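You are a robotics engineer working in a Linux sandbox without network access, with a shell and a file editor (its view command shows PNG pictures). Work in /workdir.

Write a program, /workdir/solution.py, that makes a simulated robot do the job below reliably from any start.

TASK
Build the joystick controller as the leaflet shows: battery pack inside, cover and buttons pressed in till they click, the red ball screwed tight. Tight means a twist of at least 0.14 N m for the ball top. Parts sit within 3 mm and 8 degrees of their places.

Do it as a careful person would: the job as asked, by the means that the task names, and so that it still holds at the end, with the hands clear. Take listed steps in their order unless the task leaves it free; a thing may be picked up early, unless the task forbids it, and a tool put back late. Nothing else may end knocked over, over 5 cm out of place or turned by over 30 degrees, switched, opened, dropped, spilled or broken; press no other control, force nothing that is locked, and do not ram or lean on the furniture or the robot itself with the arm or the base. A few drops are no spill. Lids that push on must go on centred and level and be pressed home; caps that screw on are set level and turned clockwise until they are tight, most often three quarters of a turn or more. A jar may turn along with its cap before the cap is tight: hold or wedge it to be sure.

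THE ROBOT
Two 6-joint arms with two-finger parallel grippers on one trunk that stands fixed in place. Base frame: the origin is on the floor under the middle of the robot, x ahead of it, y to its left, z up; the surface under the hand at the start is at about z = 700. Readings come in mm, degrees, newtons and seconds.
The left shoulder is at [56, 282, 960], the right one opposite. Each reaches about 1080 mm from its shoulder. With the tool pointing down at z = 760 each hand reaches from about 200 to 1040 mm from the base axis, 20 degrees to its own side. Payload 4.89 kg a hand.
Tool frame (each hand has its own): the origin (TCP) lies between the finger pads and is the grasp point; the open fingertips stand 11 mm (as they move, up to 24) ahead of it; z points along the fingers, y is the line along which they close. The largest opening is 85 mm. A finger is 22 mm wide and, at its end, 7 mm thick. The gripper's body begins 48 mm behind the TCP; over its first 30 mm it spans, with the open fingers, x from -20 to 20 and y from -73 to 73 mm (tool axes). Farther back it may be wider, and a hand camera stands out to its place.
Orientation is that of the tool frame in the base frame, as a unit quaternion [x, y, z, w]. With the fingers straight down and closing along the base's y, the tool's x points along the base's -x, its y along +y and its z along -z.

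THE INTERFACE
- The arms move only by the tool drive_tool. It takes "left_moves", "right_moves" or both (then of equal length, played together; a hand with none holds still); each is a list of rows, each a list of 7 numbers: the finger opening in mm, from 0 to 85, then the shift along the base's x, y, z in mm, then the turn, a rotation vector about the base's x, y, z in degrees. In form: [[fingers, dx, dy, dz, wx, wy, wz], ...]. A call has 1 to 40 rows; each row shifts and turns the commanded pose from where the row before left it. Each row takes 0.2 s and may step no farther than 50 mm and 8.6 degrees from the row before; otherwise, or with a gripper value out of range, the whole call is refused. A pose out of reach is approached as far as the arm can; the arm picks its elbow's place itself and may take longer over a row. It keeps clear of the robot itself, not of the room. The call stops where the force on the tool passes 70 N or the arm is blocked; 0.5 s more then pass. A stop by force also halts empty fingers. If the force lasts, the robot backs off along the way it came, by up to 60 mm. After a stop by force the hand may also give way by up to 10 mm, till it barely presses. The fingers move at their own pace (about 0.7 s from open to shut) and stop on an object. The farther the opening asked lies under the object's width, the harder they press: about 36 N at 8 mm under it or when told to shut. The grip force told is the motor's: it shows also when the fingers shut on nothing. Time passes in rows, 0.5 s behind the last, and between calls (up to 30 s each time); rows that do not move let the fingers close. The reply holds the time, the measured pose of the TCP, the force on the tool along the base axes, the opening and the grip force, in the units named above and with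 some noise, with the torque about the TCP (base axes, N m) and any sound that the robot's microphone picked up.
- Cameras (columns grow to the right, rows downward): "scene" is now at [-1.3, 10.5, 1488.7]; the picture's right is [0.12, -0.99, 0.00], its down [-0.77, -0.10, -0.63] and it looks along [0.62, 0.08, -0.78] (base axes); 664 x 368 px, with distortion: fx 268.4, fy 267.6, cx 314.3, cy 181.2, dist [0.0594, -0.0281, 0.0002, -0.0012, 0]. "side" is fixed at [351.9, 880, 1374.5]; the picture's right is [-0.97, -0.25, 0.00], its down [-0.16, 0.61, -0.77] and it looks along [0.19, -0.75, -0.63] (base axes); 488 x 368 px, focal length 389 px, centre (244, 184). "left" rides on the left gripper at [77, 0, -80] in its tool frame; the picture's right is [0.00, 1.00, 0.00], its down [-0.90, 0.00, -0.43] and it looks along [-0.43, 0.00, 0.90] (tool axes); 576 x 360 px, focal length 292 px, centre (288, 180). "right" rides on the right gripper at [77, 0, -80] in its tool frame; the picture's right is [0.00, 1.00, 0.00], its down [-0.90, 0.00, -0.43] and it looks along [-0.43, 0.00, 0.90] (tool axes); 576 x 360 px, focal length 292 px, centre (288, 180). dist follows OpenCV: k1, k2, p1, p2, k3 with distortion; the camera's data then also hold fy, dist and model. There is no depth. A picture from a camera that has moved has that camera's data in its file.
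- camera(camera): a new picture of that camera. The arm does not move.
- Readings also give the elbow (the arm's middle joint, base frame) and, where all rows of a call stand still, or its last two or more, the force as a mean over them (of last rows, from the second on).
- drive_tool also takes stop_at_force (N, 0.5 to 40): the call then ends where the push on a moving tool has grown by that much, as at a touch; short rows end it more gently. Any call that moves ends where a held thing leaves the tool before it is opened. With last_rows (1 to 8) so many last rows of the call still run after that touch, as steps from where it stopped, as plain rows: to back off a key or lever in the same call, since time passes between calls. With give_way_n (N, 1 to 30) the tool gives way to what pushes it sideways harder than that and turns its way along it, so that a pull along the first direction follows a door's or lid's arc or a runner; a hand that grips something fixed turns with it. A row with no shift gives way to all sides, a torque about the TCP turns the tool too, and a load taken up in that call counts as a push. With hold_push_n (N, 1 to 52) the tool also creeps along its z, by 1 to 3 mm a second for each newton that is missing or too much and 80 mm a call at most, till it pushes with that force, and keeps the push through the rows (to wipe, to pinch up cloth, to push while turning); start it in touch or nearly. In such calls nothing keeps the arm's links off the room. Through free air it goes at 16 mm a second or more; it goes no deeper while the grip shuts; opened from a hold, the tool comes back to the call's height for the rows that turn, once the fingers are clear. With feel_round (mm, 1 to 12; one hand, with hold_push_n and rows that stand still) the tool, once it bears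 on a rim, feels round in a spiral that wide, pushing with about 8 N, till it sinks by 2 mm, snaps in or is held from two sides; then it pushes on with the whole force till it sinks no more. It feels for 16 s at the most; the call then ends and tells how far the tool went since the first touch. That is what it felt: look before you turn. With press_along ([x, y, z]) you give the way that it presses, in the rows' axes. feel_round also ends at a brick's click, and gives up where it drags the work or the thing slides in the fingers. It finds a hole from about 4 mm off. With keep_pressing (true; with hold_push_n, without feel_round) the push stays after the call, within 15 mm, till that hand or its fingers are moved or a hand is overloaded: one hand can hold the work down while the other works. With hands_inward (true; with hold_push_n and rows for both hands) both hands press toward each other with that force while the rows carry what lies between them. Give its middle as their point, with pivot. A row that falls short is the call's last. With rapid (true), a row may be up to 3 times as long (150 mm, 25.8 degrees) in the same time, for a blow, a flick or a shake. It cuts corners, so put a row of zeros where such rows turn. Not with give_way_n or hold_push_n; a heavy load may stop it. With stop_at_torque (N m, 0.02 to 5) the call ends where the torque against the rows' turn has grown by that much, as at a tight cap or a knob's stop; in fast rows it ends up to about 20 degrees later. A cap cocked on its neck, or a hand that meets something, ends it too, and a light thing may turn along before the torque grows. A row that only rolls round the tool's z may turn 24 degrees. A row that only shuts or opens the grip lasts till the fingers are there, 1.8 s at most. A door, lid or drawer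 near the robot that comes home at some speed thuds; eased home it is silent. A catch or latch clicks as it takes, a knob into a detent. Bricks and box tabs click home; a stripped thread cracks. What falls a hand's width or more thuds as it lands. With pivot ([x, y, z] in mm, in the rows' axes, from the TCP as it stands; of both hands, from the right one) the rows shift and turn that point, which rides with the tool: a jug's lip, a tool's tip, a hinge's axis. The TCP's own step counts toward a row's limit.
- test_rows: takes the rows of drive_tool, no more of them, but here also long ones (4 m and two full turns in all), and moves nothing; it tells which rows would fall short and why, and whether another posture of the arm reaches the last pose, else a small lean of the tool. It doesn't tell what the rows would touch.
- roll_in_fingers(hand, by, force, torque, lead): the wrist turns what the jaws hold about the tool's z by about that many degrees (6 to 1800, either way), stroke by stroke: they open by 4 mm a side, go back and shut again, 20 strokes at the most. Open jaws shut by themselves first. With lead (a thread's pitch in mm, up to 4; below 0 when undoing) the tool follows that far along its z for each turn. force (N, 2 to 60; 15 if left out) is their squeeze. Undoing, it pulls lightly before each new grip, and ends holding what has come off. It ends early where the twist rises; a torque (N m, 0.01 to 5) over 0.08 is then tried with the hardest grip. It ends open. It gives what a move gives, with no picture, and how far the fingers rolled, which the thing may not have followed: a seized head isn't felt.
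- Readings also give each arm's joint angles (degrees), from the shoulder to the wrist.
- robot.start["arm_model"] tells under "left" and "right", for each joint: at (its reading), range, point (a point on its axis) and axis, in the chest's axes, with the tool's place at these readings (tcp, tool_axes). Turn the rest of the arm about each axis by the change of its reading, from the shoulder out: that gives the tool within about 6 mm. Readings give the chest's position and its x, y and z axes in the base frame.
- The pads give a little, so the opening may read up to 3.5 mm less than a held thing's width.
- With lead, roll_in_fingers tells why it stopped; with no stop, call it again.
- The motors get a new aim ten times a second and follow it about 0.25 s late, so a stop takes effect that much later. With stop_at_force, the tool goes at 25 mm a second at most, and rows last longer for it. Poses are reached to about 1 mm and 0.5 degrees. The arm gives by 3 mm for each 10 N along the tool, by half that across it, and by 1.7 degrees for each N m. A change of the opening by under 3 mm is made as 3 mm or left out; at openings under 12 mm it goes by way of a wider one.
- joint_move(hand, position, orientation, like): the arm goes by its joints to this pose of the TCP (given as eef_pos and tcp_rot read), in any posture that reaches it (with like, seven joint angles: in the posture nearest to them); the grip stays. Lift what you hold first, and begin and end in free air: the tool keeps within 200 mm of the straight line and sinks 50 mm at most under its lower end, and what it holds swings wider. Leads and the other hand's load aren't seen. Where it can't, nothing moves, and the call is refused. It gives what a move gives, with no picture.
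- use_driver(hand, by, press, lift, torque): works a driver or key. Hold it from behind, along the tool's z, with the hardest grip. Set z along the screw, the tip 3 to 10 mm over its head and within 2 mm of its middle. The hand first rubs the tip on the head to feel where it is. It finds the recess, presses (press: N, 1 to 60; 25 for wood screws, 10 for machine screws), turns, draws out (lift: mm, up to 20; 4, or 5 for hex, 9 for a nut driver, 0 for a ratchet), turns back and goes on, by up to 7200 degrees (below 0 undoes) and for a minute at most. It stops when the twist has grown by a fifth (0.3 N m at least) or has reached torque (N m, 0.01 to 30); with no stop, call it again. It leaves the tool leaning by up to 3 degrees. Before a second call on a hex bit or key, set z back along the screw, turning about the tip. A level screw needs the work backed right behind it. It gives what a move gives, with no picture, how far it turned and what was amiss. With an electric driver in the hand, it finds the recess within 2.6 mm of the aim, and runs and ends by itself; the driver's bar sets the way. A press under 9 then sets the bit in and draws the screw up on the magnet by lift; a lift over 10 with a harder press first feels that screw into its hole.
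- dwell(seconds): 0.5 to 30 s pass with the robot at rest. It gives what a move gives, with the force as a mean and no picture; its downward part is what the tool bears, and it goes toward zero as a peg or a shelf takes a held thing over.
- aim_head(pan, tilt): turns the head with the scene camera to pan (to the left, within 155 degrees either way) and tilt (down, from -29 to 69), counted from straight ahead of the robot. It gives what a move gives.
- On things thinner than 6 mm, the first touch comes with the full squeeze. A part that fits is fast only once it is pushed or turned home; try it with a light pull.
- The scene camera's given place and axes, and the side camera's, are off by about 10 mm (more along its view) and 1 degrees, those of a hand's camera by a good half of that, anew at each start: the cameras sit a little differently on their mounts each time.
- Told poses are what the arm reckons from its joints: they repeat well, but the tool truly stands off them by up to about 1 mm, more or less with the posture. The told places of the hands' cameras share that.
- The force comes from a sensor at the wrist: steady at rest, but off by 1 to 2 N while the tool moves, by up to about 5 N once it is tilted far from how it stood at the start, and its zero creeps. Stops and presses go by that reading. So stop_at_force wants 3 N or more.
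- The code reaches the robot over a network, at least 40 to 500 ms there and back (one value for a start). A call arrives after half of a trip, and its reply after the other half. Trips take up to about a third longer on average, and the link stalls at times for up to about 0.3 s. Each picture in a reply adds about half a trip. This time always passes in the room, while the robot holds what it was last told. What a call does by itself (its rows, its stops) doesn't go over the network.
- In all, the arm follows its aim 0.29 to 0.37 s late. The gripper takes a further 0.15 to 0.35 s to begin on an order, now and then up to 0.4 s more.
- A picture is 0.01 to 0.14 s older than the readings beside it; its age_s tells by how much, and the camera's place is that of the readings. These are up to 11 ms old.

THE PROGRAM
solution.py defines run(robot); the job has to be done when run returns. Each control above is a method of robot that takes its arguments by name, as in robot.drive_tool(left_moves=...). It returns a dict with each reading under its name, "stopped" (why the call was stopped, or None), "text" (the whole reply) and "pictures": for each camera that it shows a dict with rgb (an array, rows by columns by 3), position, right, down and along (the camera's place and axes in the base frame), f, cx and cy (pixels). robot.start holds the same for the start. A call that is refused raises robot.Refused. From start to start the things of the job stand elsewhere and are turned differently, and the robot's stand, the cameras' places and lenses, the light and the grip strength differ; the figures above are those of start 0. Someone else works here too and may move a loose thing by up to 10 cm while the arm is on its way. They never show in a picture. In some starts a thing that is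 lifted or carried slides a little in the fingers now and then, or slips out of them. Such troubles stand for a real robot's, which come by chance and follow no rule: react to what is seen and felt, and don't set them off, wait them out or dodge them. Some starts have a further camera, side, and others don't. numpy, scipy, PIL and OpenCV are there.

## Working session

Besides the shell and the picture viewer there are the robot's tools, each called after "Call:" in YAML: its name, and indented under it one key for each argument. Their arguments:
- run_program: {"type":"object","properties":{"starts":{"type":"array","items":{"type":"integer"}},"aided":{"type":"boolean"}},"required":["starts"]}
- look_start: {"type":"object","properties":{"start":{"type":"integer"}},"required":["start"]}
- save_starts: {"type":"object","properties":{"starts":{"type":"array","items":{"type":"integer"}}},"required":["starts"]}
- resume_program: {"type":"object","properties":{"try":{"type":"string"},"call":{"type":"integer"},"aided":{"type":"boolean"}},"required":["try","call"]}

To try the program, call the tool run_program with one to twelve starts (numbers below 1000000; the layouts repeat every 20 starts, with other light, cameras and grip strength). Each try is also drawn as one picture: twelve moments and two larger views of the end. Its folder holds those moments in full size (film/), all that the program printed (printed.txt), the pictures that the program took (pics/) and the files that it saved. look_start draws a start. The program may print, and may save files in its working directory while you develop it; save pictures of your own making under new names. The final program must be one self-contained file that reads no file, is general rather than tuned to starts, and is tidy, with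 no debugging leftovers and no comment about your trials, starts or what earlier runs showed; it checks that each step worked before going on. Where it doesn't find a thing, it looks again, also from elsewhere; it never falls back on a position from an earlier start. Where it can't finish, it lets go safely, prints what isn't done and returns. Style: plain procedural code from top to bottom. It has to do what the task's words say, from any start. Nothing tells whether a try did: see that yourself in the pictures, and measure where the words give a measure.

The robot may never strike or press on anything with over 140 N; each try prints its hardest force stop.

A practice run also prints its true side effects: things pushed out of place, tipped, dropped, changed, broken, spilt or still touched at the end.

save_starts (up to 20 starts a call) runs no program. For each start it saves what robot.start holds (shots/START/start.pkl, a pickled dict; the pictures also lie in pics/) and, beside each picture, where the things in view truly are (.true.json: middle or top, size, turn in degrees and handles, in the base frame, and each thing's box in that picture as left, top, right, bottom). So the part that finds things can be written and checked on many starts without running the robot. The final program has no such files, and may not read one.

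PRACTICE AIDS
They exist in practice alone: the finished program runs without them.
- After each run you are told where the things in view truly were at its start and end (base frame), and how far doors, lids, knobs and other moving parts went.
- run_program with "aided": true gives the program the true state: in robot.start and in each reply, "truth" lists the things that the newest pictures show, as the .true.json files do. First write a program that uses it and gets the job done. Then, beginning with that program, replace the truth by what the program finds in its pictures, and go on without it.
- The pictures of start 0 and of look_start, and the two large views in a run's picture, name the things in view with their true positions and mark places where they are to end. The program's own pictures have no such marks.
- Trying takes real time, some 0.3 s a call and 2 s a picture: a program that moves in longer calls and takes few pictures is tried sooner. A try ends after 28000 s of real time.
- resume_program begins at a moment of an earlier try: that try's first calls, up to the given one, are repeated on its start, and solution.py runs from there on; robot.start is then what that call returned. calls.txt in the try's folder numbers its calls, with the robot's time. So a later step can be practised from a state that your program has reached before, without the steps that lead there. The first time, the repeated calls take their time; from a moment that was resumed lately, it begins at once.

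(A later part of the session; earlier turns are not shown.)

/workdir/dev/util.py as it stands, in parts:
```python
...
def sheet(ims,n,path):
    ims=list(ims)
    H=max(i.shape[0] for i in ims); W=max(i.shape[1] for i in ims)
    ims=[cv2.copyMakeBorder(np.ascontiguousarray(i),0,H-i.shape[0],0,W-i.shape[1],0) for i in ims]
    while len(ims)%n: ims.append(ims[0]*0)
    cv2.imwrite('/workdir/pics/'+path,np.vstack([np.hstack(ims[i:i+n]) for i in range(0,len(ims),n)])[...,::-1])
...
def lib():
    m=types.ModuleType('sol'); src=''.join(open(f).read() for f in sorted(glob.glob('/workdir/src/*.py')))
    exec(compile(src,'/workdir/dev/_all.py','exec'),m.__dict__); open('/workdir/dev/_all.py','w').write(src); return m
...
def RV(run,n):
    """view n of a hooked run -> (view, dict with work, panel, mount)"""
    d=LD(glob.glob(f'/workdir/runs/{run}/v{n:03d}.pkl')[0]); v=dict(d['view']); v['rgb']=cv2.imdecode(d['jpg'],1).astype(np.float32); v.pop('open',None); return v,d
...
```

```bash
cd /workdir && rm -rf src_035 && cp -r src src_035 && cat src/*.py > final_035.py && cat dev/sumlog.py && python3 dev/sumlog.py '035*' | cut -c1-220 | head -120
```

```text
import sys,re,glob
for pat in sys.argv[1:]:
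  for d in sorted(glob.glob('runs/'+pat)):
    lines=open(d+'/log.txt').read().split('\n')
    out=[];cur=None
    for l in lines:
        s=l.strip()
        m=re.match(r'> fit_in +(\w+)',s)
        if m: cur=[m.group(1),[]]; out.append(cur); continue
        if cur is None: 
            if not out: out.append(['pre',[]])
            cur=out[0]
        ev=cur[1]
        if s.startswith('picture'): ev.append('p')
        elif s.startswith('> calibrate'): ev.append('CAL')
        elif s.startswith('< take') : ev.append('T' if 'True' in s else 'Tfail')
        elif s.startswith('< check_grip') and 'CHANGED' in s: ev.append('SLID')
        elif s.startswith('INDUCED'): ev.append('['+s[8:]+']')
        elif s.startswith('< find_part') and float(re.search(r'z\[([^\]]*)\]',s).group(1).split()[2])<0.9: ev.append('lying'+re.search(r'z\[([^\]]*)\]',s).group(1).split()[2])
        elif s.startswith('< screw_down') and 'False' in s: ev.append('Dfail')
        elif s.startswith('< lead_in'): ev.append('L' if 'True' in s else 'Lfail')
        elif s.startswith('< press_home'): ev.append('H' if 'True' in s else 'Hfail')
        elif s.startswith('< tighten'): ev.append('S' if 'True' in s else 'Sfail')
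        elif s.startswith('< sits'): ev.append('s='+s.split('=')[-1].strip())
        elif re.match(r'> (lose|fish_out|put_down|turn_over|refind_case|stand_up|lay_out)',s): ev.append(s.split()[1].upper())
        elif s.startswith('< track_case') and 'False' in s: ev.append('trackfail')
        elif s.startswith('.'):
            if 'feel_round' in s: ev.append('f')
            if 'left the tool' in s: ev.append('LEFT')
            if 'thud' in s: ev.append('THUD')
            if 'crack' in s: ev.append('CRACK')
            if 'passed 70' in s or 'blocked' in s: ev.append('FORCE')
            if 'short' in s: ev.append('short')
    def comp(ev):
        r=[];n=0
        for e in ev+['']:
            if e=='p': n+=1
            else:
                if n: r.append('%dp'%n); n=0
                if e: r.append(e)
        return ' '.join(r)
    nominal=re.compile(r'^(3|4)p T 1p (f )?L (H|(S )?1p s=-?\d+\.\d+)$')
    print(d, '|', ' | '.join('%s: %s'%(n,comp(ev)) for n,ev in out if not nominal.match(comp(ev)) and n!='pre' and ev))
    print('    sits', ' '.join('%s'%[e[2:-1] for e in ev if e.startswith('s=')][-1:] for n,ev in out[1:]).replace("['",'').replace("']",''), '| feel', [n for n,ev in out if 'f' in ev])
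runs/035_start40 | 
    sits [] [] [] [] [] [] [] [] [] [] 0.1 0.0 -0.3 | feel ['cover']
runs/035_start51 | ball: 3p T 2p L S 1p s=-0.62
    sits [] [] [] [] [] [] [] [] [] [] -0.4 0.3 -0.6 | feel []
runs/035_start52 | 
    sits [] [] [] [] [] [] [] [] [] [] 0.0 0.9 -0.2 | feel ['washer']
runs/035_start53 | red: 3p T 1p SLID L H | yellow: 3p T 1p SLID L H
    sits [] [] [] [] [] [] [] [] [] [] -0.2 0.5 -0.4 | feel ['battery', 'washer']
runs/035_start54 | battery: 4p T 1p SLID f L H
    sits [] [] [] [] [] [] [] [] [] [] -0.2 0.6 -0.4 | feel ['battery']
runs/035_start55 | 
    sits [] [] [] [] [] [] [] [] [] [] 0.7 1.6 -0.4 | feel ['sleeve']
runs/035_start56 | white: 3p Tfail 4p T 1p L H
    sits [] [] [] [] [] [] [] [] [] [] -0.2 -0.0 -0.7 | feel ['cover']
runs/035_start57 | 
    sits [] [] [] [] [] [] [] [] [] [] 0.7 0.6 -0.6 | feel ['cover']
```

View /workdir/runs/035_start40/film.png

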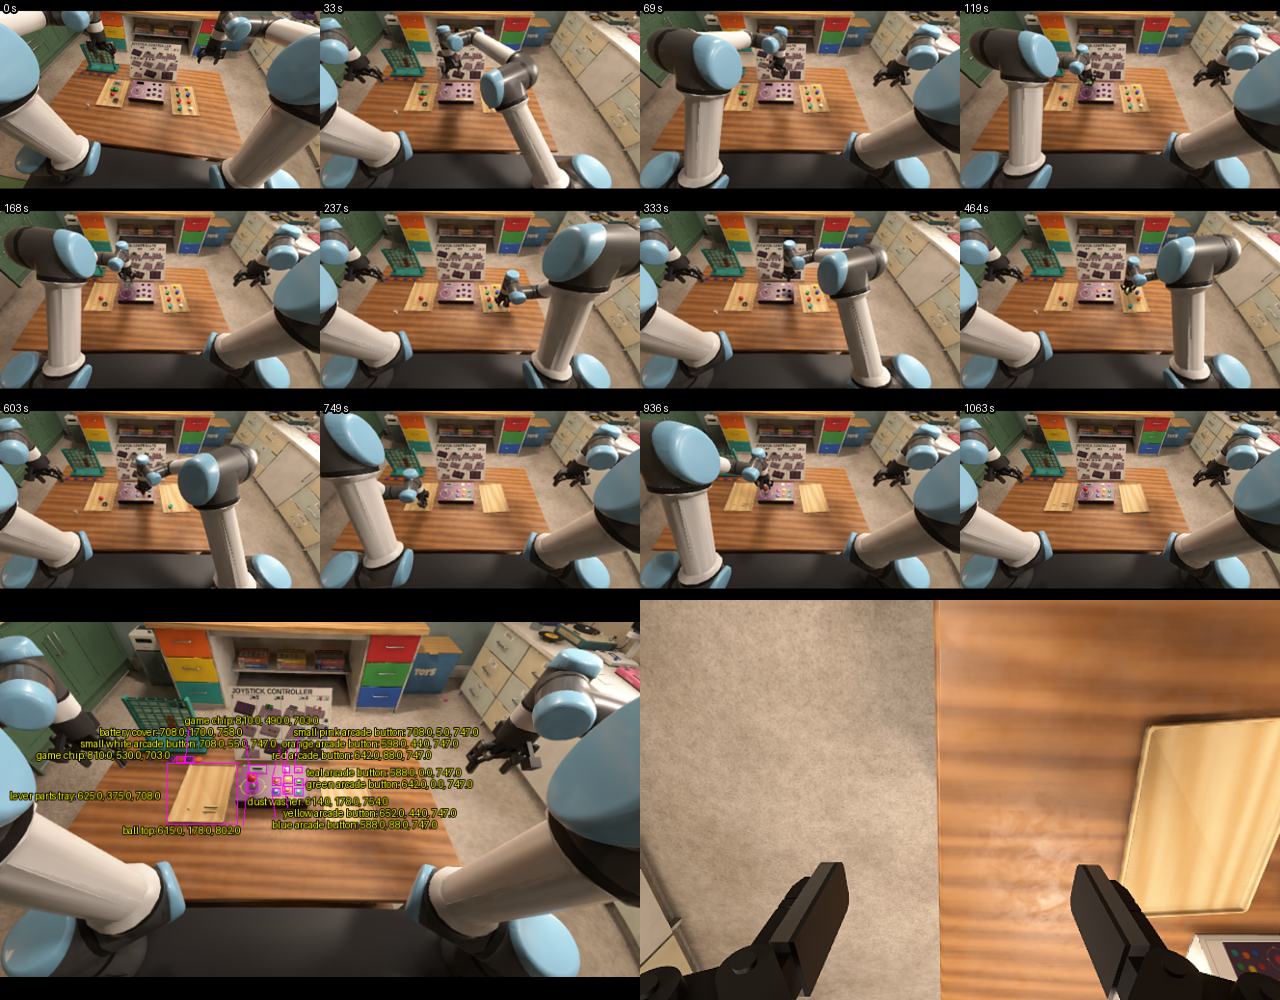

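```bash
cd /workdir && ls runs | tr '\n' ' ' && echo && python3 dev/sumlog.py '018*' '023*' '025*' | grep -v sits | cut -c1-900
```

```text
002_start1 003_start0 004_start0 005_start0 006_start0 007_start0 008_start0 009_start1 009_start2 009_start3 009_start4 009_start5 009_start6 010_start10 010_start11 010_start12 010_start13 010_start14 010_start7 010_start8 010_start9 011_start0 011_start5 012_start1 013_start1 013_start5 014_start1 015_start1 016_start1 017_start11 017_start4 017_start7 017_start9 018_start0 018_start12 018_start13 018_start15 018_start2 018_start3 018_start6 018_start8 019_start1 019_start12 020_start10 020_start14 020_start3 021_start10 022_start10 022_start14 023_start21 023_start24 023_start25 023_start27 023_start29 023_start30 023_start31 023_start34 023_start36 023_start37 023_start38 023_start39 024_start4 024_start5 024_start9 025_start4 025_start9 026_start40 026_start41 026_start42 026_start43 026_start44 026_start45 026_start46 026_start47 026_start48 026_start49 026_start50 026_start51 028_start41 029_start41 030_start51 033_start51 034_start51 035_start40 035_start51 035_start52 035_start53 035_start54 035_start55 035_start56 035_start57 
runs/018_start0 | battery: 3p Tfail 4p Tfail 1p L H 1p s=-1.07 | cover: 3p Tfail 1p L H 1p s=0.08 | white: 4p Tfail 1p L H 1p s=1.29 | pink: 3p Tfail 1p L H 1p s=0.36 | red: 3p Tfail 1p L H 1p s=0.17 | yellow: 3p Tfail 1p L H 1p s=1.16 | green: 3p Tfail 1p L H 1p s=0.83 | blue: 3p Tfail 1p L H 1p s=0.80 | orange: 3p Tfail 1p L H 1p s=0.67 | teal: 3p Tfail 1p L H 1p s=0.18 | sleeve: 3p Tfail 1p f L 1p s=-0.76 | washer: 3p Tfail 1p L 1p s=0.25 | ball: 3p Tfail 1p L 1p s=0.01
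runs/018_start12 | battery: 4p Tfail 1p L H 1p s=-1.23 | cover: 3p Tfail 1p L H 1p s=0.49 | white: 2p lying0.12 TURN_OVER 1p Tfail 13p Tfail 1p L H 1p s=2.84 1p s=2.13 H 1p s=2.21 | pink: 3p Tfail 1p L H 1p s=0.96 | red: 3p Tfail 1p L H 1p s=0.64 | yellow: 3p Tfail 1p L H 1p s=1.65 | green: 3p Tfail 1p L H 1p s=0.94 | blue: 3p Tfail 1p L H 1p s=0.41 | orange: 3p Tfail 1p L H 1p s=0.83 | teal: 3p Tfail 1p L H 1p s=0.53 | sleeve: 4p Tfail 1p L 1p s=0.77 | washer: 3p Tfail 1p f L 1p s=-0.64 | ball: 3p Tfail 1p L 1p s=-0.19
runs/018_start13 | battery: 4p Tfail 1p L H 1p s=-0.45 | cover: 3p Tfail 1p L H 1p s=1.09 | white: 4p Tfail 1p L H 1p s=1.39 | pink: 3p Tfail 1p L H 1p s=0.51 | red: 3p Tfail 1p L H 1p s=0.08 | yellow: 3p Tfail 1p L H 1p s=1.04 | green: 3p Tfail 1p L H 1p s=0.28 | blue: 3p Tfail 1p L H 1p s=-0.17 | orange: 3p Tfail 1p L H 1p s=0.60 | teal: 3p Tfail 1p L H 1p s=0.55 | sleeve: 3p Tfail 1p L 1p s=-0.12 | washer: 3p Tfail 1p L 1p s=0.41 | ball: 3p Tfail 1p L 1p s=-0.39
runs/018_start15 | battery: 4p Tfail 1p L H 1p s=11.89 1p s=11.79 H 1p s=11.54 1p s=11.59 H 1p s=-0.51 | cover: 3p Tfail 1p L H 1p s=0.34 | white: 3p Tfail 4p Tfail 1p L H 1p s=1.13 | pink: 3p Tfail 1p L H 1p s=0.58 | red: 3p Tfail 1p L H 1p s=0.49 | yellow: 3p Tfail 1p L H 1p s=0.69 | green: 3p Tfail 1p L H 1p s=0.48 | blue: 3p Tfail 1p L H 1p s=0.31 | orange: 3p Tfail 1p L H 1p s=0.47 | teal: 3p Tfail 1p L H 1p s=0.72 | sleeve: 3p Tfail 1p L 1p s=-0.68 | washer: 3p Tfail 1p L 1p s=0.29 | ball: 3p Tfail 1p L 1p s=-0.20
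runs/018_start2 | battery: 4p Tfail 1p f L H 1p s=-1.18 | cover: 3p Tfail 1p L H 1p s=0.30 | white: 4p Tfail 1p L H 1p s=1.28 | pink: 3p Tfail 1p L H 1p s=0.98 | red: 3p Tfail 1p L H 1p s=0.61 | yellow: 3p Tfail 1p L H 1p s=1.18 | green: 3p Tfail 1p L H 1p s=0.48 | blue: 3p Tfail 1p L H 1p s=0.37 | orange: 3p Tfail 1p L H 1p s=0.65 | teal: 3p Tfail 1p L H 1p s=0.54 | sleeve: 3p Tfail 1p L 1p s=0.65 | washer: 3p Tfail 1p L 1p s=1.06 | ball: 3p Tfail 1p L 1p s=-0.74
runs/018_start3 | battery: 4p Tfail 1p L H 1p s=-0.95 | cover: 3p Tfail 1p f L H 1p s=0.37 | white: 4p Tfail 1p L H 1p s=1.24 | pink: 3p Tfail 1p L H 1p s=0.30 | red: 3p Tfail 1p L H 1p s=0.46 | yellow: 3p Tfail 1p L H 1p s=0.94 | green: 3p Tfail 1p L H 1p s=0.14 | blue: 3p Tfail 1p L H 1p s=0.34 | orange: 3p Tfail 1p L H 1p s=0.33 | teal: 3p Tfail 1p L H 1p s=0.08 | sleeve: 3p Tfail 1p L 1p s=-0.03 | washer: 3p Tfail 1p L 1p s=-0.29 | ball: 3p Tfail 1p L 1p s=-0.28
runs/018_start6 | battery: 4p Tfail 1p L H 1p s=11.94 1p s=11.92 H 1p s=11.76 1p s=11.70 H 1p s=11.91 1p s=11.69 H 1p s=11.66 1p s=11.75 H 1p s=11.93 1p s=12.10 H 1p s=11.83 1p s=11.89 H 1p s=11.71 1p s=11.66 H 1p s=-1.46 | cover: 3p Tfail 1p L H 1p s=0.02 | white: 4p Tfail 1p L H 1p s=0.92 | pink: 3p Tfail 1p L H 1p s=0.34 | red: 3p Tfail 1p L H 1p s=0.16 | yellow: 3p Tfail 1p L H 1p s=0.85 | green: 3p Tfail 1p L H 1p s=0.39 | blue: 3p Tfail 1p L H 1p s=-0.06 | orange: 3p Tfail 1p L H 1p s=0.21 | teal: 3p Tfail 1p L H 1p s=-0.05 | sleeve: 3p Tfail 1p L 1p s=-0.76 | washer: 3p Tfail 1p f L 1p s=0.34 | ball: 2p Tfail 4p Tfail 1p L 1p s=-0.52
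runs/018_start8 | battery: 4p Tfail 1p L H 1p s=-1.31 | cover: 3p Tfail 1p L H 1p s=0.33 | white: 4p Tfail 1p L H 1p s=0.57 | pink: 2p Tfail 3p Tfail 1p L H 1p s=-0.18 | red: 3p Tfail 1p L H 1p s=0.42 | yellow: 3p Tfail 1p L H 1p s=0.04 | green: 3p Tfail 1p L H 1p s=0.63 | blue: 3p Tfail 1p L H 1p s=0.48 | orange: 3p Tfail 1p L H 1p s=0.39 | teal: 3p Tfail 1p L H 1p s=0.31 | sleeve: 3p Tfail 1p L 1p s=0.05 | washer: 3p Tfail 1p L 1p s=0.95 | ball: 3p Tfail 1p L 1p s=-0.46
runs/023_start21 | white: 3p Tfail 4p T 1p L H | sleeve: 5p T 1p L 1p s=0.05
runs/023_start24 | teal: 2p Tfail 4p T 1p L H
runs/023_start25 | 
runs/023_start27 | pink: 2p Tfail 4p T 1p L H
runs/023_start29 | 
runs/023_start30 | cover: 3p T 1p SLID f 1p f 1p f L H | teal: 2p Tfail 4p T 1p L H
runs/023_start31 | battery: 4p T 1p trackfail REFIND_CASE 2p L H
runs/023_start34 | blue: 2p Tfail 4p T 1p L H
runs/023_start36 | 
runs/023_start37 | 
runs/023_start38 | 
runs/023_start39 | 
runs/025_start4 | battery: 4p T [drop 0.70 lean 0] LOSE Lfail 1p s=None 4p T 1p f L H | pink: 3p T [drop 0.00 lean 0] LOSE Lfail 1p lying0.12 TURN_OVER 2p T PUT_DOWN 1p lying0.12 TURN_OVER 2p T PUT_DOWN 3p T 1p L H | yellow: 3p T [drop 0.05 lean 50] THUD LOSE Lfail 2p lying0.12 TURN_OVER 2p T PUT_DOWN 1p lying0.12 TURN_OVER 2p T PUT_DOWN 3p T 1p L H | orange: 3p T [drop 0.55 lean 0] LOSE Lfail 2p lying0.12 TURN_OVER 2p T PUT_DOWN LEFT LOSE 13p lying0.12 TURN_OVER Tfail 12p lying0.12 TURN_OVER Tfail 10p FISH_OUT 1p PUT_DOWN 1p lying0.12 TURN_OVER 2p T PUT_DOWN LEFT LOSE 2p lying-1. TURN_OVER 2p T PUT_DOWN 1p lying0.12 TURN_OVER 2p T PUT_DOWN 3p T 1p L H | sleeve: 3p T [drop 0.60 lean 0] THUD LOSE Lfail 12p lying0. TURN_OVER 2p T PUT_DOWN 1p lying0. TURN_OVER 2p T PUT_DOWN 3p T 1p L 1p s=0.94 | ball: 3p T [drop 0.00 lean 0] THUD LOSE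 Lfail 4p T 1p f 1p f 1p f 1p f PUT_DOWN Lfail 3p T LEFT 
runs/025_start9 | cover: 3p T [drop 0.30 lean 63] LOSE Lfail 2p lying-1. TURN_OVER 2p T PUT_DOWN 1p lying-1. TURN_OVER 2p T PUT_DOWN 3p T 1p L H | white: 4p T [drop 0.05 lean 0] LOSE Lfail 2p lying0.12 TURN_OVER 2p T PUT_DOWN 1p lying0.12 TURN_OVER 2p T PUT_DOWN 3p T 1p L H | red: 3p T [drop 0.60 lean 0] LOSE Lfail 1p s=None 19p lying0.12 TURN_OVER 2p Tfail 11p lying0.12 TURN_OVER 1p Tfail 11p lying0.12 FISH_OUT 12p lying0.12 TURN_OVER 2p T PUT_DOWN 1p lying0.12 TURN_OVER 2p T PUT_DOWN 3p T 1p L H | green: 3p T [drop 0.15 lean 30] LOSE Lfail 10p lying-1. TURN_OVER 2p Tfail 11p lying-1. TURN_OVER Tfail 3p FISH_OUT 1p PUT_DOWN 11p lying-1. TURN_OVER 2p T PUT_DOWN 1p lying0.12 TURN_OVER 2p T PUT_DOWN 3p T 1p L H | blue: 3p T [drop 0.80 lean 0] LOSE Lfail 1p s=None 22p lying0.12 TURN_OVER 1p Tfail 1p s=None 9p lying-1. TURN_OVER 1p Tfail 1p s=None 10p FISH_OUT 1p PUT_DOWN LEFT LOSE 4p lying0
```

```bash
cd /workdir && for d in runs/026_*; do echo $d $(grep -c -i "left the tool" $d/calls.txt) $(wc -l < $d/calls.txt); done; head -5 runs/026_start41/calls.txt | cut -c1-200; cat dev/plan4.py; cat dev/util.py; cat dev/exp_head.py; cat dev/sec.sh
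```

```text
runs/026_start40 0 19
runs/026_start41 0 453
runs/026_start42 0 456
runs/026_start43 0 449
runs/026_start44 0 437
runs/026_start45 0 461
runs/026_start46 0 441
runs/026_start47 0 445
runs/026_start48 0 442
runs/026_start49 0 448
runs/026_start50 0 437
runs/026_start51 0 510
1 2.8 s drive_tool
2 4.8 s drive_tool
3 6.1 s aim_head
4 6.3 s camera
5 10.2 s drive_tool

ONLY = list(PARTS)
PLAN = {}
SLIDES = {}
_fit_in4 = fit_in
def fit_in(arm, name):
    if name == 'battery':
        x, y = arm['work']['case'][:2, 3]
        if x < 615: SLIDES.update(dict.fromkeys(PARTS, 4.0))
        elif x < 665: PLAN.update(cover=(0.3, 63, 90), white=(0.05, 0, 0), red=(0.6, 0, 0), green=(0.15, 30, 0), blue=(0.8, 0, 0), teal=(0.3, 0, 0), washer=(0.05, 0, 0))
        else: PLAN.update(battery=(0.7, 0, 0), pink=(0.0, 0, 0), yellow=(0.05, 50, 0), orange=(0.55, 0, 0), sleeve=(0.6, 0, 0), ball=(0.0, 0, 0))
    _fit_in4(arm, name)
_lift = lift
def lift(arm):
    d = SLIDES.pop(arm['load']['name'], 0)
    if d:
        _log('INDUCED slide %.1f' % d); w = arm['opening']
        move(arm, opening=arm['load']['width'] + 5, hold=1); move(arm, raised(arm['aim'], d), hold=1); move(arm, opening=w, hold=2)
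    return _lift(arm)
import pickle, json, glob, numpy as np, cv2
def start(s): return pickle.load(open(f'/workdir/shots/{s}/start.pkl','rb'))
def truth(s):
    T={}
    for f in glob.glob(f'/workdir/shots/{s}/pics/*.true.json'):
        for t in json.load(open(f))['things']: T[t['name']]=t
    return T
def loadpic(path):
    p=json.load(open(path[:-4]+'.json'))
    for k in ('position','right','down','along','dist'):
        if k in p: p[k]=np.array(p[k],float)
    p['rgb']=cv2.imread(path)[...,::-1].copy()
    return p
def project(p,X):
    X=np.asarray(X,float)-p['position']
    z=X@p['along']; x=X@p['right']/z; y=X@p['down']/z
    if 'dist' in p:
        k1,k2,p1,p2,k3=p['dist']; r2=x*x+y*y; g=1+k1*r2+k2*r2*r2+k3*r2**3
        x,y=x*g+2*p1*x*y+p2*(r2+2*x*x), y*g+p1*(r2+2*y*y)+2*p2*x*y
    return np.stack([p['cx']+p['f']*x,p['cy']+p.get('fy',p['f'])*y],-1)
def back(p,uv,z):
    uv=np.asarray(uv,float)
    d=p['along']+((uv[...,0:1]-p['cx'])/p['f'])*p['right']+((uv[...,1:2]-p['cy'])/p['f'])*p['down']
    return p['position']+d*((z-p['position'][2])/d[...,2:3])
def P(run,n): return pickle.load(open(glob.glob(f'/workdir/runs/{run}*/{n}.pkl')[0],'rb'))
def up(im,f=2): return cv2.resize(np.ascontiguousarray(im),None,fx=f,fy=f,interpolation=cv2.INTER_CUBIC)
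def sheet(ims,n,path):
    ims=list(ims)
    H=max(i.shape[0] for i in ims); W=max(i.shape[1] for i in ims)
    ims=[cv2.copyMakeBorder(np.ascontiguousarray(i),0,H-i.shape[0],0,W-i.shape[1],0) for i in ims]
    while len(ims)%n: ims.append(ims[0]*0)
    cv2.imwrite('/workdir/pics/'+path,np.vstack([np.hstack(ims[i:i+n]) for i in range(0,len(ims),n)])[...,::-1])
def rectify(p,cx,cy,z,hx,hy,s):
    xs=cx+hx-(np.arange(int(2*hx*s))+0.5)/s; ys=cy+hy-(np.arange(int(2*hy*s))+0.5)/s
    Y,X=np.meshgrid(ys,xs)
    q=(project(p,np.stack([X,Y,X*0+z],-1))-0.5).astype(np.float32)
    return cv2.remap(p['rgb'],q[...,0],q[...,1],cv2.INTER_CUBIC)
import types, os, time
from scipy.spatial.transform import Rotation as Rot
np.set_printoptions(suppress=True,precision=2,linewidth=170)
def lib():
    m=types.ModuleType('sol'); src=''.join(open(f).read() for f in sorted(glob.glob('/workdir/src/*.py')))
    exec(compile(src,'/workdir/dev/_all.py','exec'),m.__dict__); open('/workdir/dev/_all.py','w').write(src); return m
AIDED=sorted(glob.glob('/workdir/runs/009_*')+glob.glob('/workdir/runs/010_*'),key=lambda d:int(d.split('start')[1]))
def LD(f): return pickle.load(open(f,'rb'))
def V(m,d,mount=None):
    if mount is None: mount=m.pose(m.CAMERA_AT,m.CAMERA_AXES)
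    return m.make_view(d['pic'],m.pose(d['pos'],Rot.from_quat(d['rot']).as_matrix()),d['w'],mount)
def TR(d): return {t['name']:t for t in d['truth'] or []}
MOUNTS=pickle.load(open('/workdir/dev/mounts.pkl','rb')) if os.path.exists('/workdir/dev/mounts.pkl') else {}
NAMES={'battery':'battery pack','cover':'battery cover','white':'small white arcade button','pink':'small pink arcade button','sleeve':'lever sleeve','washer':'dust washer','ball':'ball top'}
NAMES.update({k:k+' arcade button' for k in 'red yellow green blue orange teal'.split()})
def HAND(n): return 'right' if 'button' in NAMES[n] else 'left'
def SN(run): return int(run.split('start')[1])
def PV(m,run,n,k,i=-1):
    fs=sorted(glob.glob(f"{run}/*_{NAMES[n].replace(' ','_')}_{k}.pkl"))
    if not fs: return None,None
    d=LD(fs[i]); v=V(m,d,MOUNTS[SN(run),HAND(n)][0]); v['table']=MOUNTS[SN(run),HAND(n)][2]; return v,TR(d)
def draw(m,v,solids,frame,f=6,pad=14,col=(0,255,255),im=None,crop=True):
    if im is None: im=up(np.clip(v['rgb'],0,255).astype(np.uint8),f)
    pts,_=m.part_lines(v,solids,frame); q=m.project(v,m.apply(frame,pts))*f
    for a in q: cv2.circle(im,(int(a[0]),int(a[1])),1,col,-1)
    if not crop or not len(q): return im
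    lo=np.maximum(q.min(0)-pad*f,0).astype(int); hi=(q.max(0)+pad*f).astype(int)
    return im[lo[1]:hi[1],lo[0]:hi[0]]
def RV(run,n):
    """view n of a hooked run -> (view, dict with work, panel, mount)"""
    d=LD(glob.glob(f'/workdir/runs/{run}/v{n:03d}.pkl')[0]); v=dict(d['view']); v['rgb']=cv2.imdecode(d['jpg'],1).astype(np.float32); v.pop('open',None); return v,d
def ARM(d,hand): return dict(work=d['work'],panel=d['panel'],mount=d['mount'],hand=hand,table=d['view']['table'])
import numpy as np, cv2, pickle
from scipy.spatial.transform import Rotation as Rot
np.set_printoptions(suppress=True,precision=2,linewidth=150)
DOWN = Rot.from_quat([0,1,0,0])
S = {}
def ori(yaw=0, pitch=0, roll=0):
    return Rot.from_euler('z', yaw, degrees=True)*Rot.from_euler('x', roll, degrees=True)*Rot.from_euler('y', -pitch, degrees=True)*DOWN
def init(robot):
    S['r']=robot; S['last']=robot.start; S['n']=0
    if 'left_eef_pos' not in robot.start: S['last']=robot.dwell(seconds=0.5)
    for h in ('left','right'):
        S[h]=[pos(h), rot(h), min(85.0,S['last'][h+'_width'])]
def pos(h): return np.array(S['last'][h+'_eef_pos'],float)
def rot(h): return Rot.from_quat(S['last'][h+'_tcp_rot'])
KNOWN=('t:','left_','right_','chest','head','left joints','right joints')
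def show(h,r,tag=''):
    extra=[l for l in r['text'].split('\n') if not l.startswith(KNOWN) and 'changed by as much' not in l]
    print(tag,h,'at',r[h+'_eef_pos'],'F',r[h+'_wrist_force'],'T',r[h+'_torque'],'w',r[h+'_width'],r[h+'_grasp_force'],'t',r['t'],(r['stopped'] or '')[:18],extra or '')
def go(h, p=None, R=None, w=None, step=45, hold=0, d=None, tag='', **kw):
    p0,R0,w0=S[h]
    if d is not None: p=p0+d
    p=p0 if p is None else np.array(p,float); R=R0 if R is None else R; w=w0 if w is None else w
    d=p-p0; rv=(R*R0.inv()).as_rotvec(degrees=True)
    n=int(max(1,np.ceil(np.linalg.norm(d)/step),np.ceil(np.linalg.norm(rv)/8)))
    rows=[[float(w)]+list(map(float,d/n))+list(map(float,rv/n))]*n+[[float(w),0,0,0,0,0,0]]*hold
    r=S['r'].drive_tool(**{h+'_moves':rows},**kw)
    S[h]=[p,R,w]; S['last']=r
    if r['stopped'] or 'hold_push_n' in kw or np.linalg.norm(pos(h)-p)>4:
        S[h][0]=pos(h); S[h][1]=rot(h)
    show(h,r,tag+' '+str(np.round(p,1)))
    return r
def exact(h,p,R=None,**kw):
    go(h,p,R,hold=1,**kw)
    for i in range(3):
        e=np.array(p)-pos(h)
        if np.abs(e[:2]).max()<0.45 and abs(e[2])<1: break
        go(h,d=e*(0.7 if np.abs(e).max()<2 else 1),hold=1,tag='  fix')
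def snap(h,name,cam=None):
    r=S['last']; p=S['r'].camera(camera=cam or h); h=cam if cam in('left','right') else h
    pickle.dump(dict(pic=p['pictures'][cam or h],pos=r[h+'_eef_pos'],rot=r[h+'_tcp_rot'],w=r[h+'_width'],truth=p.get('truth'),all={k:v for k,v in r.items() if k not in('pictures','truth')}),open(name+'.pkl','wb'))
    return {t['name']:t for t in p.get('truth') or []}
def tell(T,n):
    t=T.get(n); print('   TRUTH',n,t and (t['centre'],t['yaw'],t['tilt'],t['foot_top_z']))
def campose(h,c,R):
    return np.array(c,float)-R.apply([77,0,-80])
def view(h,target,dist,yaw,pitch,name,dv=0,w=None):
    R=ori(yaw,pitch)
    a=R.apply([-0.43,0,0.903]); dn=R.apply([-0.903,0,-0.43])
    c=np.array(target,float)-a*dist+dn*dv
    r=go(h,campose(h,c,R),R,w=w,hold=2)
    return snap(h,name)
def tip(w): return 11+np.sqrt(57.5**2-(37-(85-w)/2)**2)-44
def L(*a):
    with open('log.txt','a') as f: print(*a,file=f)
h='left'
def rd(n=4,s=0.5):
    rs=[S['r'].dwell(seconds=s) for _ in range(n)]
    S['last']=rs[-1]
    T=np.array([r[h+'_torque'] for r in rs]); F=np.array([r[h+'_wrist_force'] for r in rs])
    return 'T %s sd %s F %s w %s g %s yaw %.1f'%(T.mean(0).round(3).tolist(),T.std(0).round(3).tolist(),F.mean(0).round(1),rs[-1][h+'_width'],rs[-1][h+'_grasp_force'],(rot(h)*DOWN.inv()).as_rotvec(degrees=True)[2])
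def ball():
    p=S['r'].camera(camera='scene'); T={t['name']:t for t in p.get('truth') or []}
    return [(t['centre'],t['yaw']) for n,t in T.items() if 'ball' in n]
show=lambda *a,**k:None
def roll(**k):
    r=S['r'].roll_in_fingers(hand=h,**k); S['last']=r; S[h]=[pos(h),rot(h),r[h+'_width']]
    L('roll',k,pos(h),[l for l in r['text'].split('\n') if not l.startswith(KNOWN)],ball())
#!/bin/bash
# sec.sh run name [grep pattern] [max lines]
sed -n "/> fit_in  $2/,/< fit_in/p" runs/$1/log.txt | sed -n '/INDUCED/,$p' | grep -E "${3:-picture|survey|refit|choose|take|lose|GIVE}" | sed 's/ \+/ /g; s/\.0,/,/g; s/\.0\]/]/g' | awk '/picture/{if(p)print p; p=$0; next} /survey|refit/{sub(/< (survey|refit) [a-z]+ =/,""); print p $0; p=""; next} {if(p)print p; p=""; print}' | cut -c1-${5:-170} | head -${4:-30}
```

```bash
cd /workdir && dev/sec.sh 025_start9 washer "picture|survey|refit|choose|take|lose|GIVE|stopped" 60 200; python3 dev/sumlog.py '025_start4' | tr '|' '\n' | grep ball
```

```text
 > lose P[570.3 178. 809.8] z[0.01 0. 1. ] y-89.8
 picture 266 [([560, 219, 711], -37, 165)]  (0.90, P[559.9 218.2 710.8] z[ 0. -0. 1.] y-0.0)
 < choose_grip washer = (R[ 0. -0. -90.], 54.00, None)
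 > take washer P[559.9 218.2 710.8] z[ 0. -0. 1.] y-0.0 view266 R[ 0. -0. -90.] 54.00
 picture 267 [([560, 219, 711], -37, 165)]  (P[559.7 217.8 713.4] z[ 0. -0. 1.] y-0.1, 0.64)
 < take = False
 picture 268 [([560, 219, 711], -37, 165)]  (0.71, P[560.4 218.1 709.9] z[ 0. -0. 1.] y-0.0)
 < choose_grip washer = (R[0. 0. 0.], 54.00, None)
 > take washer P[560.4 218.1 709.9] z[ 0. -0. 1.] y-0.0 view268 R[0. 0. 0.] 54.00
 picture 269 [([560, 219, 711], -37, 165)]  (P[559.7 218.7 711.4] z[ 0.12 -0.16 0.98] y-0.5, 0.77)
 < take = False
 picture 270 [([560, 219, 711], -37, 165)]  (0.62, P[560.2 218.1 710. ] z[-0. -0. 1.] y-0.0)
 < choose_grip washer = (R[ 0. 0. 31.], 54.00, None)
 > take washer P[560.2 218.1 710. ] z[-0. -0. 1.] y-0.0 view270 R[ 0. 0. 31.] 54.00
 picture 271 [([560, 219, 711], -37, 165)]  (P[559.6 218.8 710.8] z[ 0.11 -0.18 0.98] y-0.6, 0.81)
 < take = False
 picture 272 [([560, 219, 711], -37, 165)]  (0.45, P[560.2 218.2 709.5] z[-0. -0. 1.] y-0.0)
 < choose_grip washer = (R[ 0. -0. -30.], 54.00, None)
 > take washer P[560.2 218.2 709.5] z[-0. -0. 1.] y-0.0 view272 R[ 0. -0. -30.] 54.00
 picture 273 [([560, 219, 711], -37, 165)]  (P[559.8 219.1 710.6] z[ 0.13 -0.19 0.97] y-0.7, 0.82)
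 < take = False
 picture 274 [([560, 219, 711], -37, 165)]  (0.27, P[560.8 218.3 709.4] z[-0. -0. 1.] y-0.0)
 picture 275 [([560, 219, 711], -37, 165)]  (0.32, P[560.9 217.7 708.4] z[-0. -0. 1.] y-0.0)
 picture 276 [([560, 219, 711], -37, 165)]  (0.32, P[560.4 218. 710.2] z[-0. -0. 1.] y-0.0)
 picture 277 [([560, 219, 711], -37, 165)]  (0.18, P[561.9 217.7 707.8] z[-0. -0. 1.] y-0.0)
 picture 278 [([560, 219, 711], -37, 165)]  (0.30, P[560.5 218. 709.9] z[-0. -0. 1.] y-0.0)
 picture 279 [([560, 219, 711], -37, 165)]  (0.00, None)
 picture 280 [([560, 219, 711], -37, 165)]  (0.36, P[561. 218.9 706.3] z[-0. -0. 1.] y-0.0)
 picture 281 [([560, 219, 711], -37, 165)]  (0.30, P[560.7 218.2 709.6] z[-0. -0. 1.] y-0.0)
 picture 282 [([560, 219, 711], -37, 165)]  (0.18, P[563.7 218.2 706.5] z[ 0. -0. 1.] y-0.0)
 picture 283 [([560, 219, 711], -37, 165)]  (0.32, P[561. 218.1 709.5] z[-0. -0. 1.] y-0.0)
 picture 284 [([560, 219, 711], -37, 165)]  (0.00, None)
 < choose_grip washer = (R[ 0. 0. 61.], 54.00, None)
 > take washer P[561. 218.1 709.5] z[-0. -0. 1.] y-0.0 view283 R[ 0. 0. 61.] 54.00
 picture 285 [([560, 219, 711], -37, 165)]  (P[560. 219. 710.8] z[ 0.07 -0.16 0.99] y-0.3, 0.80)
 < take = False
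 picture 286 [([560, 219, 711], -37, 165)]  (0.13, P[560.6 218.1 710. ] z[-0. -0. 1.] y-0.0)
 picture 287 [([560, 219, 711], -37, 165)]  (0.15, P[561.6 218.1 707.6] z[-0. -0. 1.] y-0.0)
 picture 288 [([560, 219, 711], -37, 165)]  (0.14, P[560.6 218.4 709.9] z[-0. -0. 1.] y-0.0)
 picture 289 [([560, 219, 711], -37, 165)]  (0.02, P[562.8 217.9 707.1] z[ 0. -0. 1.] y-0.0)
 picture 290 [([560, 219, 711], -37, 165)]  (0.16, P[560.5 218.5 709.3] z[-0. -0. 1.] y-0.0)
 picture 291 [([560, 219, 711], -37, 165)]  (0.00, None)
 picture 292 [([560, 219, 711], -37, 165)]  (0.25, P[561.1 218.3 708.8] z[-0. -0. 1.] y-0.0)
 picture 293 [([560, 219, 711], -37, 165)]  (0.15, P[560.7 218.1 709.7] z[-0. -0. 1.] y-0.0)
 picture 294 [([560, 219, 711], -37, 165)]  (0.48, P[563.9 155.9 707.3] z[-0. 0. 1.] y-0.0)
 picture 295 [([560, 219, 711], -37, 165)]  (0.20, P[560.5 218.5 709.8] z[-0. -0. 1.] y-0.0)
 picture 296 [([560, 219, 711], -37, 165)]  (0.00, None)
 < choose_grip washer = (R[ 0. -0. -60.], 54.00, None)
 > take washer P[560.5 218.5 709.8] z[-0. -0. 1.] y-0.0 view295 R[ 0. -0. -60.] 54.00
 picture 297 [([560, 219, 711], -37, 165)]  (P[560.5 218.8 709.9] z[ 0.11 -0.2 0.97] y-0.7, 0.85)
 < take = False
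 picture 298 [([561, 219, 711], -37, 165)]  (0.01, P[560.8 218.2 710.2] z[-0. -0. 1.] y-0.0)
 picture 299 [([561, 219, 711], -37, 165)]  (0.46, P[720.5 142.8 706.2] z[-0. 0. 1.] y-0.0)
 picture 300 [([561, 219, 711], -37, 165)]  (0.00, None)
 picture 301 [([561, 219, 711], -37, 165)]  (-0.16, P[563.2 218.3 707. ] z[ 0. -0. 1.] y-0.0)
 picture 302 [([561, 219, 711], -37, 165)]  (-0.01, P[560.7 218.5 710. ] z[-0. -0. 1.] y-0.0)
 picture 303 [([561, 219, 711], -37, 165)]  (0.00, None)
 picture 304 [([561, 219, 711], -37, 165)]  (0.05, P[561. 218.8 706.4] z[-0. -0. 1.] y-0.0)
 picture 305 [([561, 219, 711], -37, 165)]  (0.02, P[561. 218.5 710.1] z[-0. -0. 1.] y-0.0)
 picture 306 [([561, 219, 711], -37, 165)]  (0.52, P[627.8 154. 705.4] z[ 0. -0. 1.] y-0.0)
 ball: 3p T [drop 0.00 lean 0] THUD LOSE Lfail 4p T 1p f 1p f 1p f 1p f PUT_DOWN Lfail 3p T LEFT THUD LOSE Lfail 4p T 1p f 1p f 1p f 1p f PUT_DOWN Lfail 3p T 1p f 1p f 1p f 1p f PUT_DOWN Lfail 3p T 1p f 1p f 2p f PUT_DOWN Lfail 3p T 1p f 1p f 1p f 1p f PUT_DOWN Lfail 3p T LEFT THUD LOSE Lfail 1p s=None 4p T 1p L S 1p s=-0.44
 feel ['battery', 'ball']
```

```bash
cd /workdir && grep -n "picture 26[6-9]\|picture 27[0-4]" runs/025_start9/log.txt | cut -c1-40; n=$(grep -n "picture 266" runs/025_start9/log.txt | cut -d: -f1); sed -n "$n,+44p" runs/025_start9/log.txt | sed 's/ \+/ /g' | cut -c1-250
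```

```text
1647:   picture 266 [([560.0, 219.0, 711
1655:   picture 267 [([560.0, 219.0, 711
1662:   picture 268 [([560.0, 219.0, 711
1670:   picture 269 [([560.0, 219.0, 711
1678:   picture 270 [([560.0, 219.0, 711
1686:   picture 271 [([560.0, 219.0, 711
1694:   picture 272 [([560.0, 219.0, 711
1702:   picture 273 [([560.0, 219.0, 711
1710:   picture 274 [([560.0, 219.0, 711
 picture 266 [([560.0, 219.0, 711.0], -37.0, 165)]
 < survey washer = (0.90, P[559.9 218.2 710.8] z[ 0. -0. 1.] y-0.0)
 < find_part = (P[559.9 218.2 710.8] z[ 0. -0. 1.] y-0.0, view266)
 < choose_grip washer = (R[ 0. -0. -90.], 54.00, None)
 > take washer P[559.9 218.2 710.8] z[ 0. -0. 1.] y-0.0 view266 R[ 0. -0. -90.] 54.00
 . drive l (54.0, array([-35.5, 40.2, -14. , 0. , 0. , -89.9])) at [559.9, 217.1, 871.6] F [0.7, -0.2, -0.1] w 54.3 t 1803.1
 . drive l (54.0, array([ 0. , 0. , -95.9, 0. , 0. , 0. ])) at [560.2, 216.7, 775.4] F [0.5, -0.2, 0.3] w 54.3 t 1804.6
 . drive l (54.0, array([ 0., 0., -25., 0., 0., 0.])) {'stop_at_force': 5} at [560.2, 216.8, 750.5] F [0.7, 0.0, 0.1] w 54.3 t 1806.5
 picture 267 [([560.0, 219.0, 711.0], -37.0, 165)]
 < refit washer = (P[559.7 217.8 713.4] z[ 0. -0. 1.] y-0.1, 0.64)
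 . drive l (54.0, array([ 0.3, -1.4, 50. , 0. , 0. , 0. ])) at [560.2, 215.4, 801.2] F [0.7, -0.5, -0.4] w 54.3 t 1808.8
 < take = False
 > find_part washer
 . drive l (54.0, array([ 0. , -1.4, 70.8, 0. , 0. , 0. ])) at [560.2, 214.7, 871.6] F [0.8, 0.0, -0.6] w 54.3 t 1809.9
 . drive l (85.0, array([24.7, 2.8, 14. , 0. , 0. , 89.9])) at [585.6, 216.4, 885.7] F [0.6, -0.8, -0.6] w 85.2 t 1813.2
 picture 268 [([560.0, 219.0, 711.0], -37.0, 165)]
 < survey washer = (0.71, P[560.4 218.1 709.9] z[ 0. -0. 1.] y-0.0)
 < find_part = (P[560.4 218.1 709.9] z[ 0. -0. 1.] y-0.0, view268)
 < choose_grip washer = (R[0. 0. 0.], 54.00, None)
 > take washer P[560.4 218.1 709.9] z[ 0. -0. 1.] y-0.0 view268 R[0. 0. 0.] 54.00
 . drive l (54.0, array([-24.5, -0.1, -14. , 0. , 0. , 0.1])) at [560.8, 216.6, 872.0] F [0.5, 0.0, -0.1] w 54.3 t 1816.2
 . drive l (54.0, array([ 0. , 0. , -95.9, 0. , 0. , 0. ])) at [560.6, 216.2, 775.8] F [0.5, -0.1, 0.4] w 54.3 t 1817.7
 . drive l (54.0, array([ 0., 0., -25., 0., 0., 0.])) {'stop_at_force': 5} at [561.2, 216.2, 751.0] F [0.8, -0.1, 0.3] w 54.3 t 1819.6
 picture 269 [([560.0, 219.0, 711.0], -37.0, 165)]
 < refit washer = (P[559.7 218.7 711.4] z[ 0.12 -0.16 0.98] y-0.5, 0.77)
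 . drive l (54.0, array([ -0.5, 0.4, -22. , 0. , 0. , 0. ])) {'stop_at_force': 5} at [560.4, 216.0, 733.0] F [0.9, -0.1, 0.5] w 54.3 t 1823.1
 . drive l (54.0, array([ 0., 0., 50., 0., 0., 0.])) at [560.1, 216.3, 783.4] F [0.5, -0.5, -0.6] w 54.3 t 1824.2
 < take = False
 > find_part washer
 . drive l (54.0, array([-0.3, 0.3, 88.4, 0. , 0. , 0. ])) at [559.8, 216.8, 871.5] F [0.7, -0.1, -0.1] w 54.3 t 1825.3
 . drive l (85.0, array([24.8, 2.2, 14. , -0.2, 0.1, 0. ])) at [584.8, 219.0, 885.2] F [0.6, 0.2, -0.2] w 85.2 t 1827.0
 picture 270 [([560.0, 219.0, 711.0], -37.0, 165)]
 < survey washer = (0.62, P[560.2 218.1 710. ] z[-0. -0. 1.] y-0.0)
 < find_part = (P[560.2 218.1 710. ] z[-0. -0. 1.] y-0.0, view270)
 < choose_grip washer = (R[ 0. 0. 31.], 54.00, None)
 > take washer P[560.2 218.1 710. ] z[-0. -0. 1.] y-0.0 view270 R[ 0. 0. 31.] 54.00
 . drive l (54.0, array([-24.7, -0.4, -14. , 0. , 0. , 31.1])) at [560.2, 219.1, 871.4] F [0.6, -0.1, 0.0] w 54.3 t 1830.0
 . drive l (54.0, array([ 0. , 0. , -95.9, 0. , 0. , 0. ])) at [560.5, 218.9, 775.1] F [0.8, 0.2, 0.1] w 54.3 t 1831.5
 . drive l (54.0, array([ 0., 0., -25., 0., 0., 0.])) {'stop_at_force': 5} at [560.1, 218.7, 750.3] F [0.6, 0.0, 0.3] w 54.3 t 1833.4
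 picture 271 [([560.0, 219.0, 711.0], -37.0, 165)]
 < refit washer = (P[559.6 218.8 710.8] z[ 0.11 -0.18 0.98] y-0.6, 0.81)
 . drive l (54.0, array([ -0.4, 0.5, -22. , 0. , 0. , 0. ])) {'stop_at_force': 5} at [559.5, 219.6, 733.0] F [0.8, 0.1, 0.4] w 54.3 t 1836.9
 . drive l (54.0, array([ 0., 0., 50., 0., 0., 0.])) at [559.3, 219.7, 783.5] F [0.6, -0.2, -0.2] w 54.3 t 1838.0
 < take = False
 > find_part washer
```

```bash
cd /workdir && cat > /tmp/a.py <<'E'
import sys; sys.path.insert(0,'dev')
from util import *
m=lib()
ims=[]
for n in (266,267,269,271):
    v,d=RV('025_start9',n); ims.append(np.clip(v['rgb'],0,255).astype(np.uint8))
sheet(ims,2,'c.png')
E
python3 /tmp/a.py
```

```text
(no output)
```

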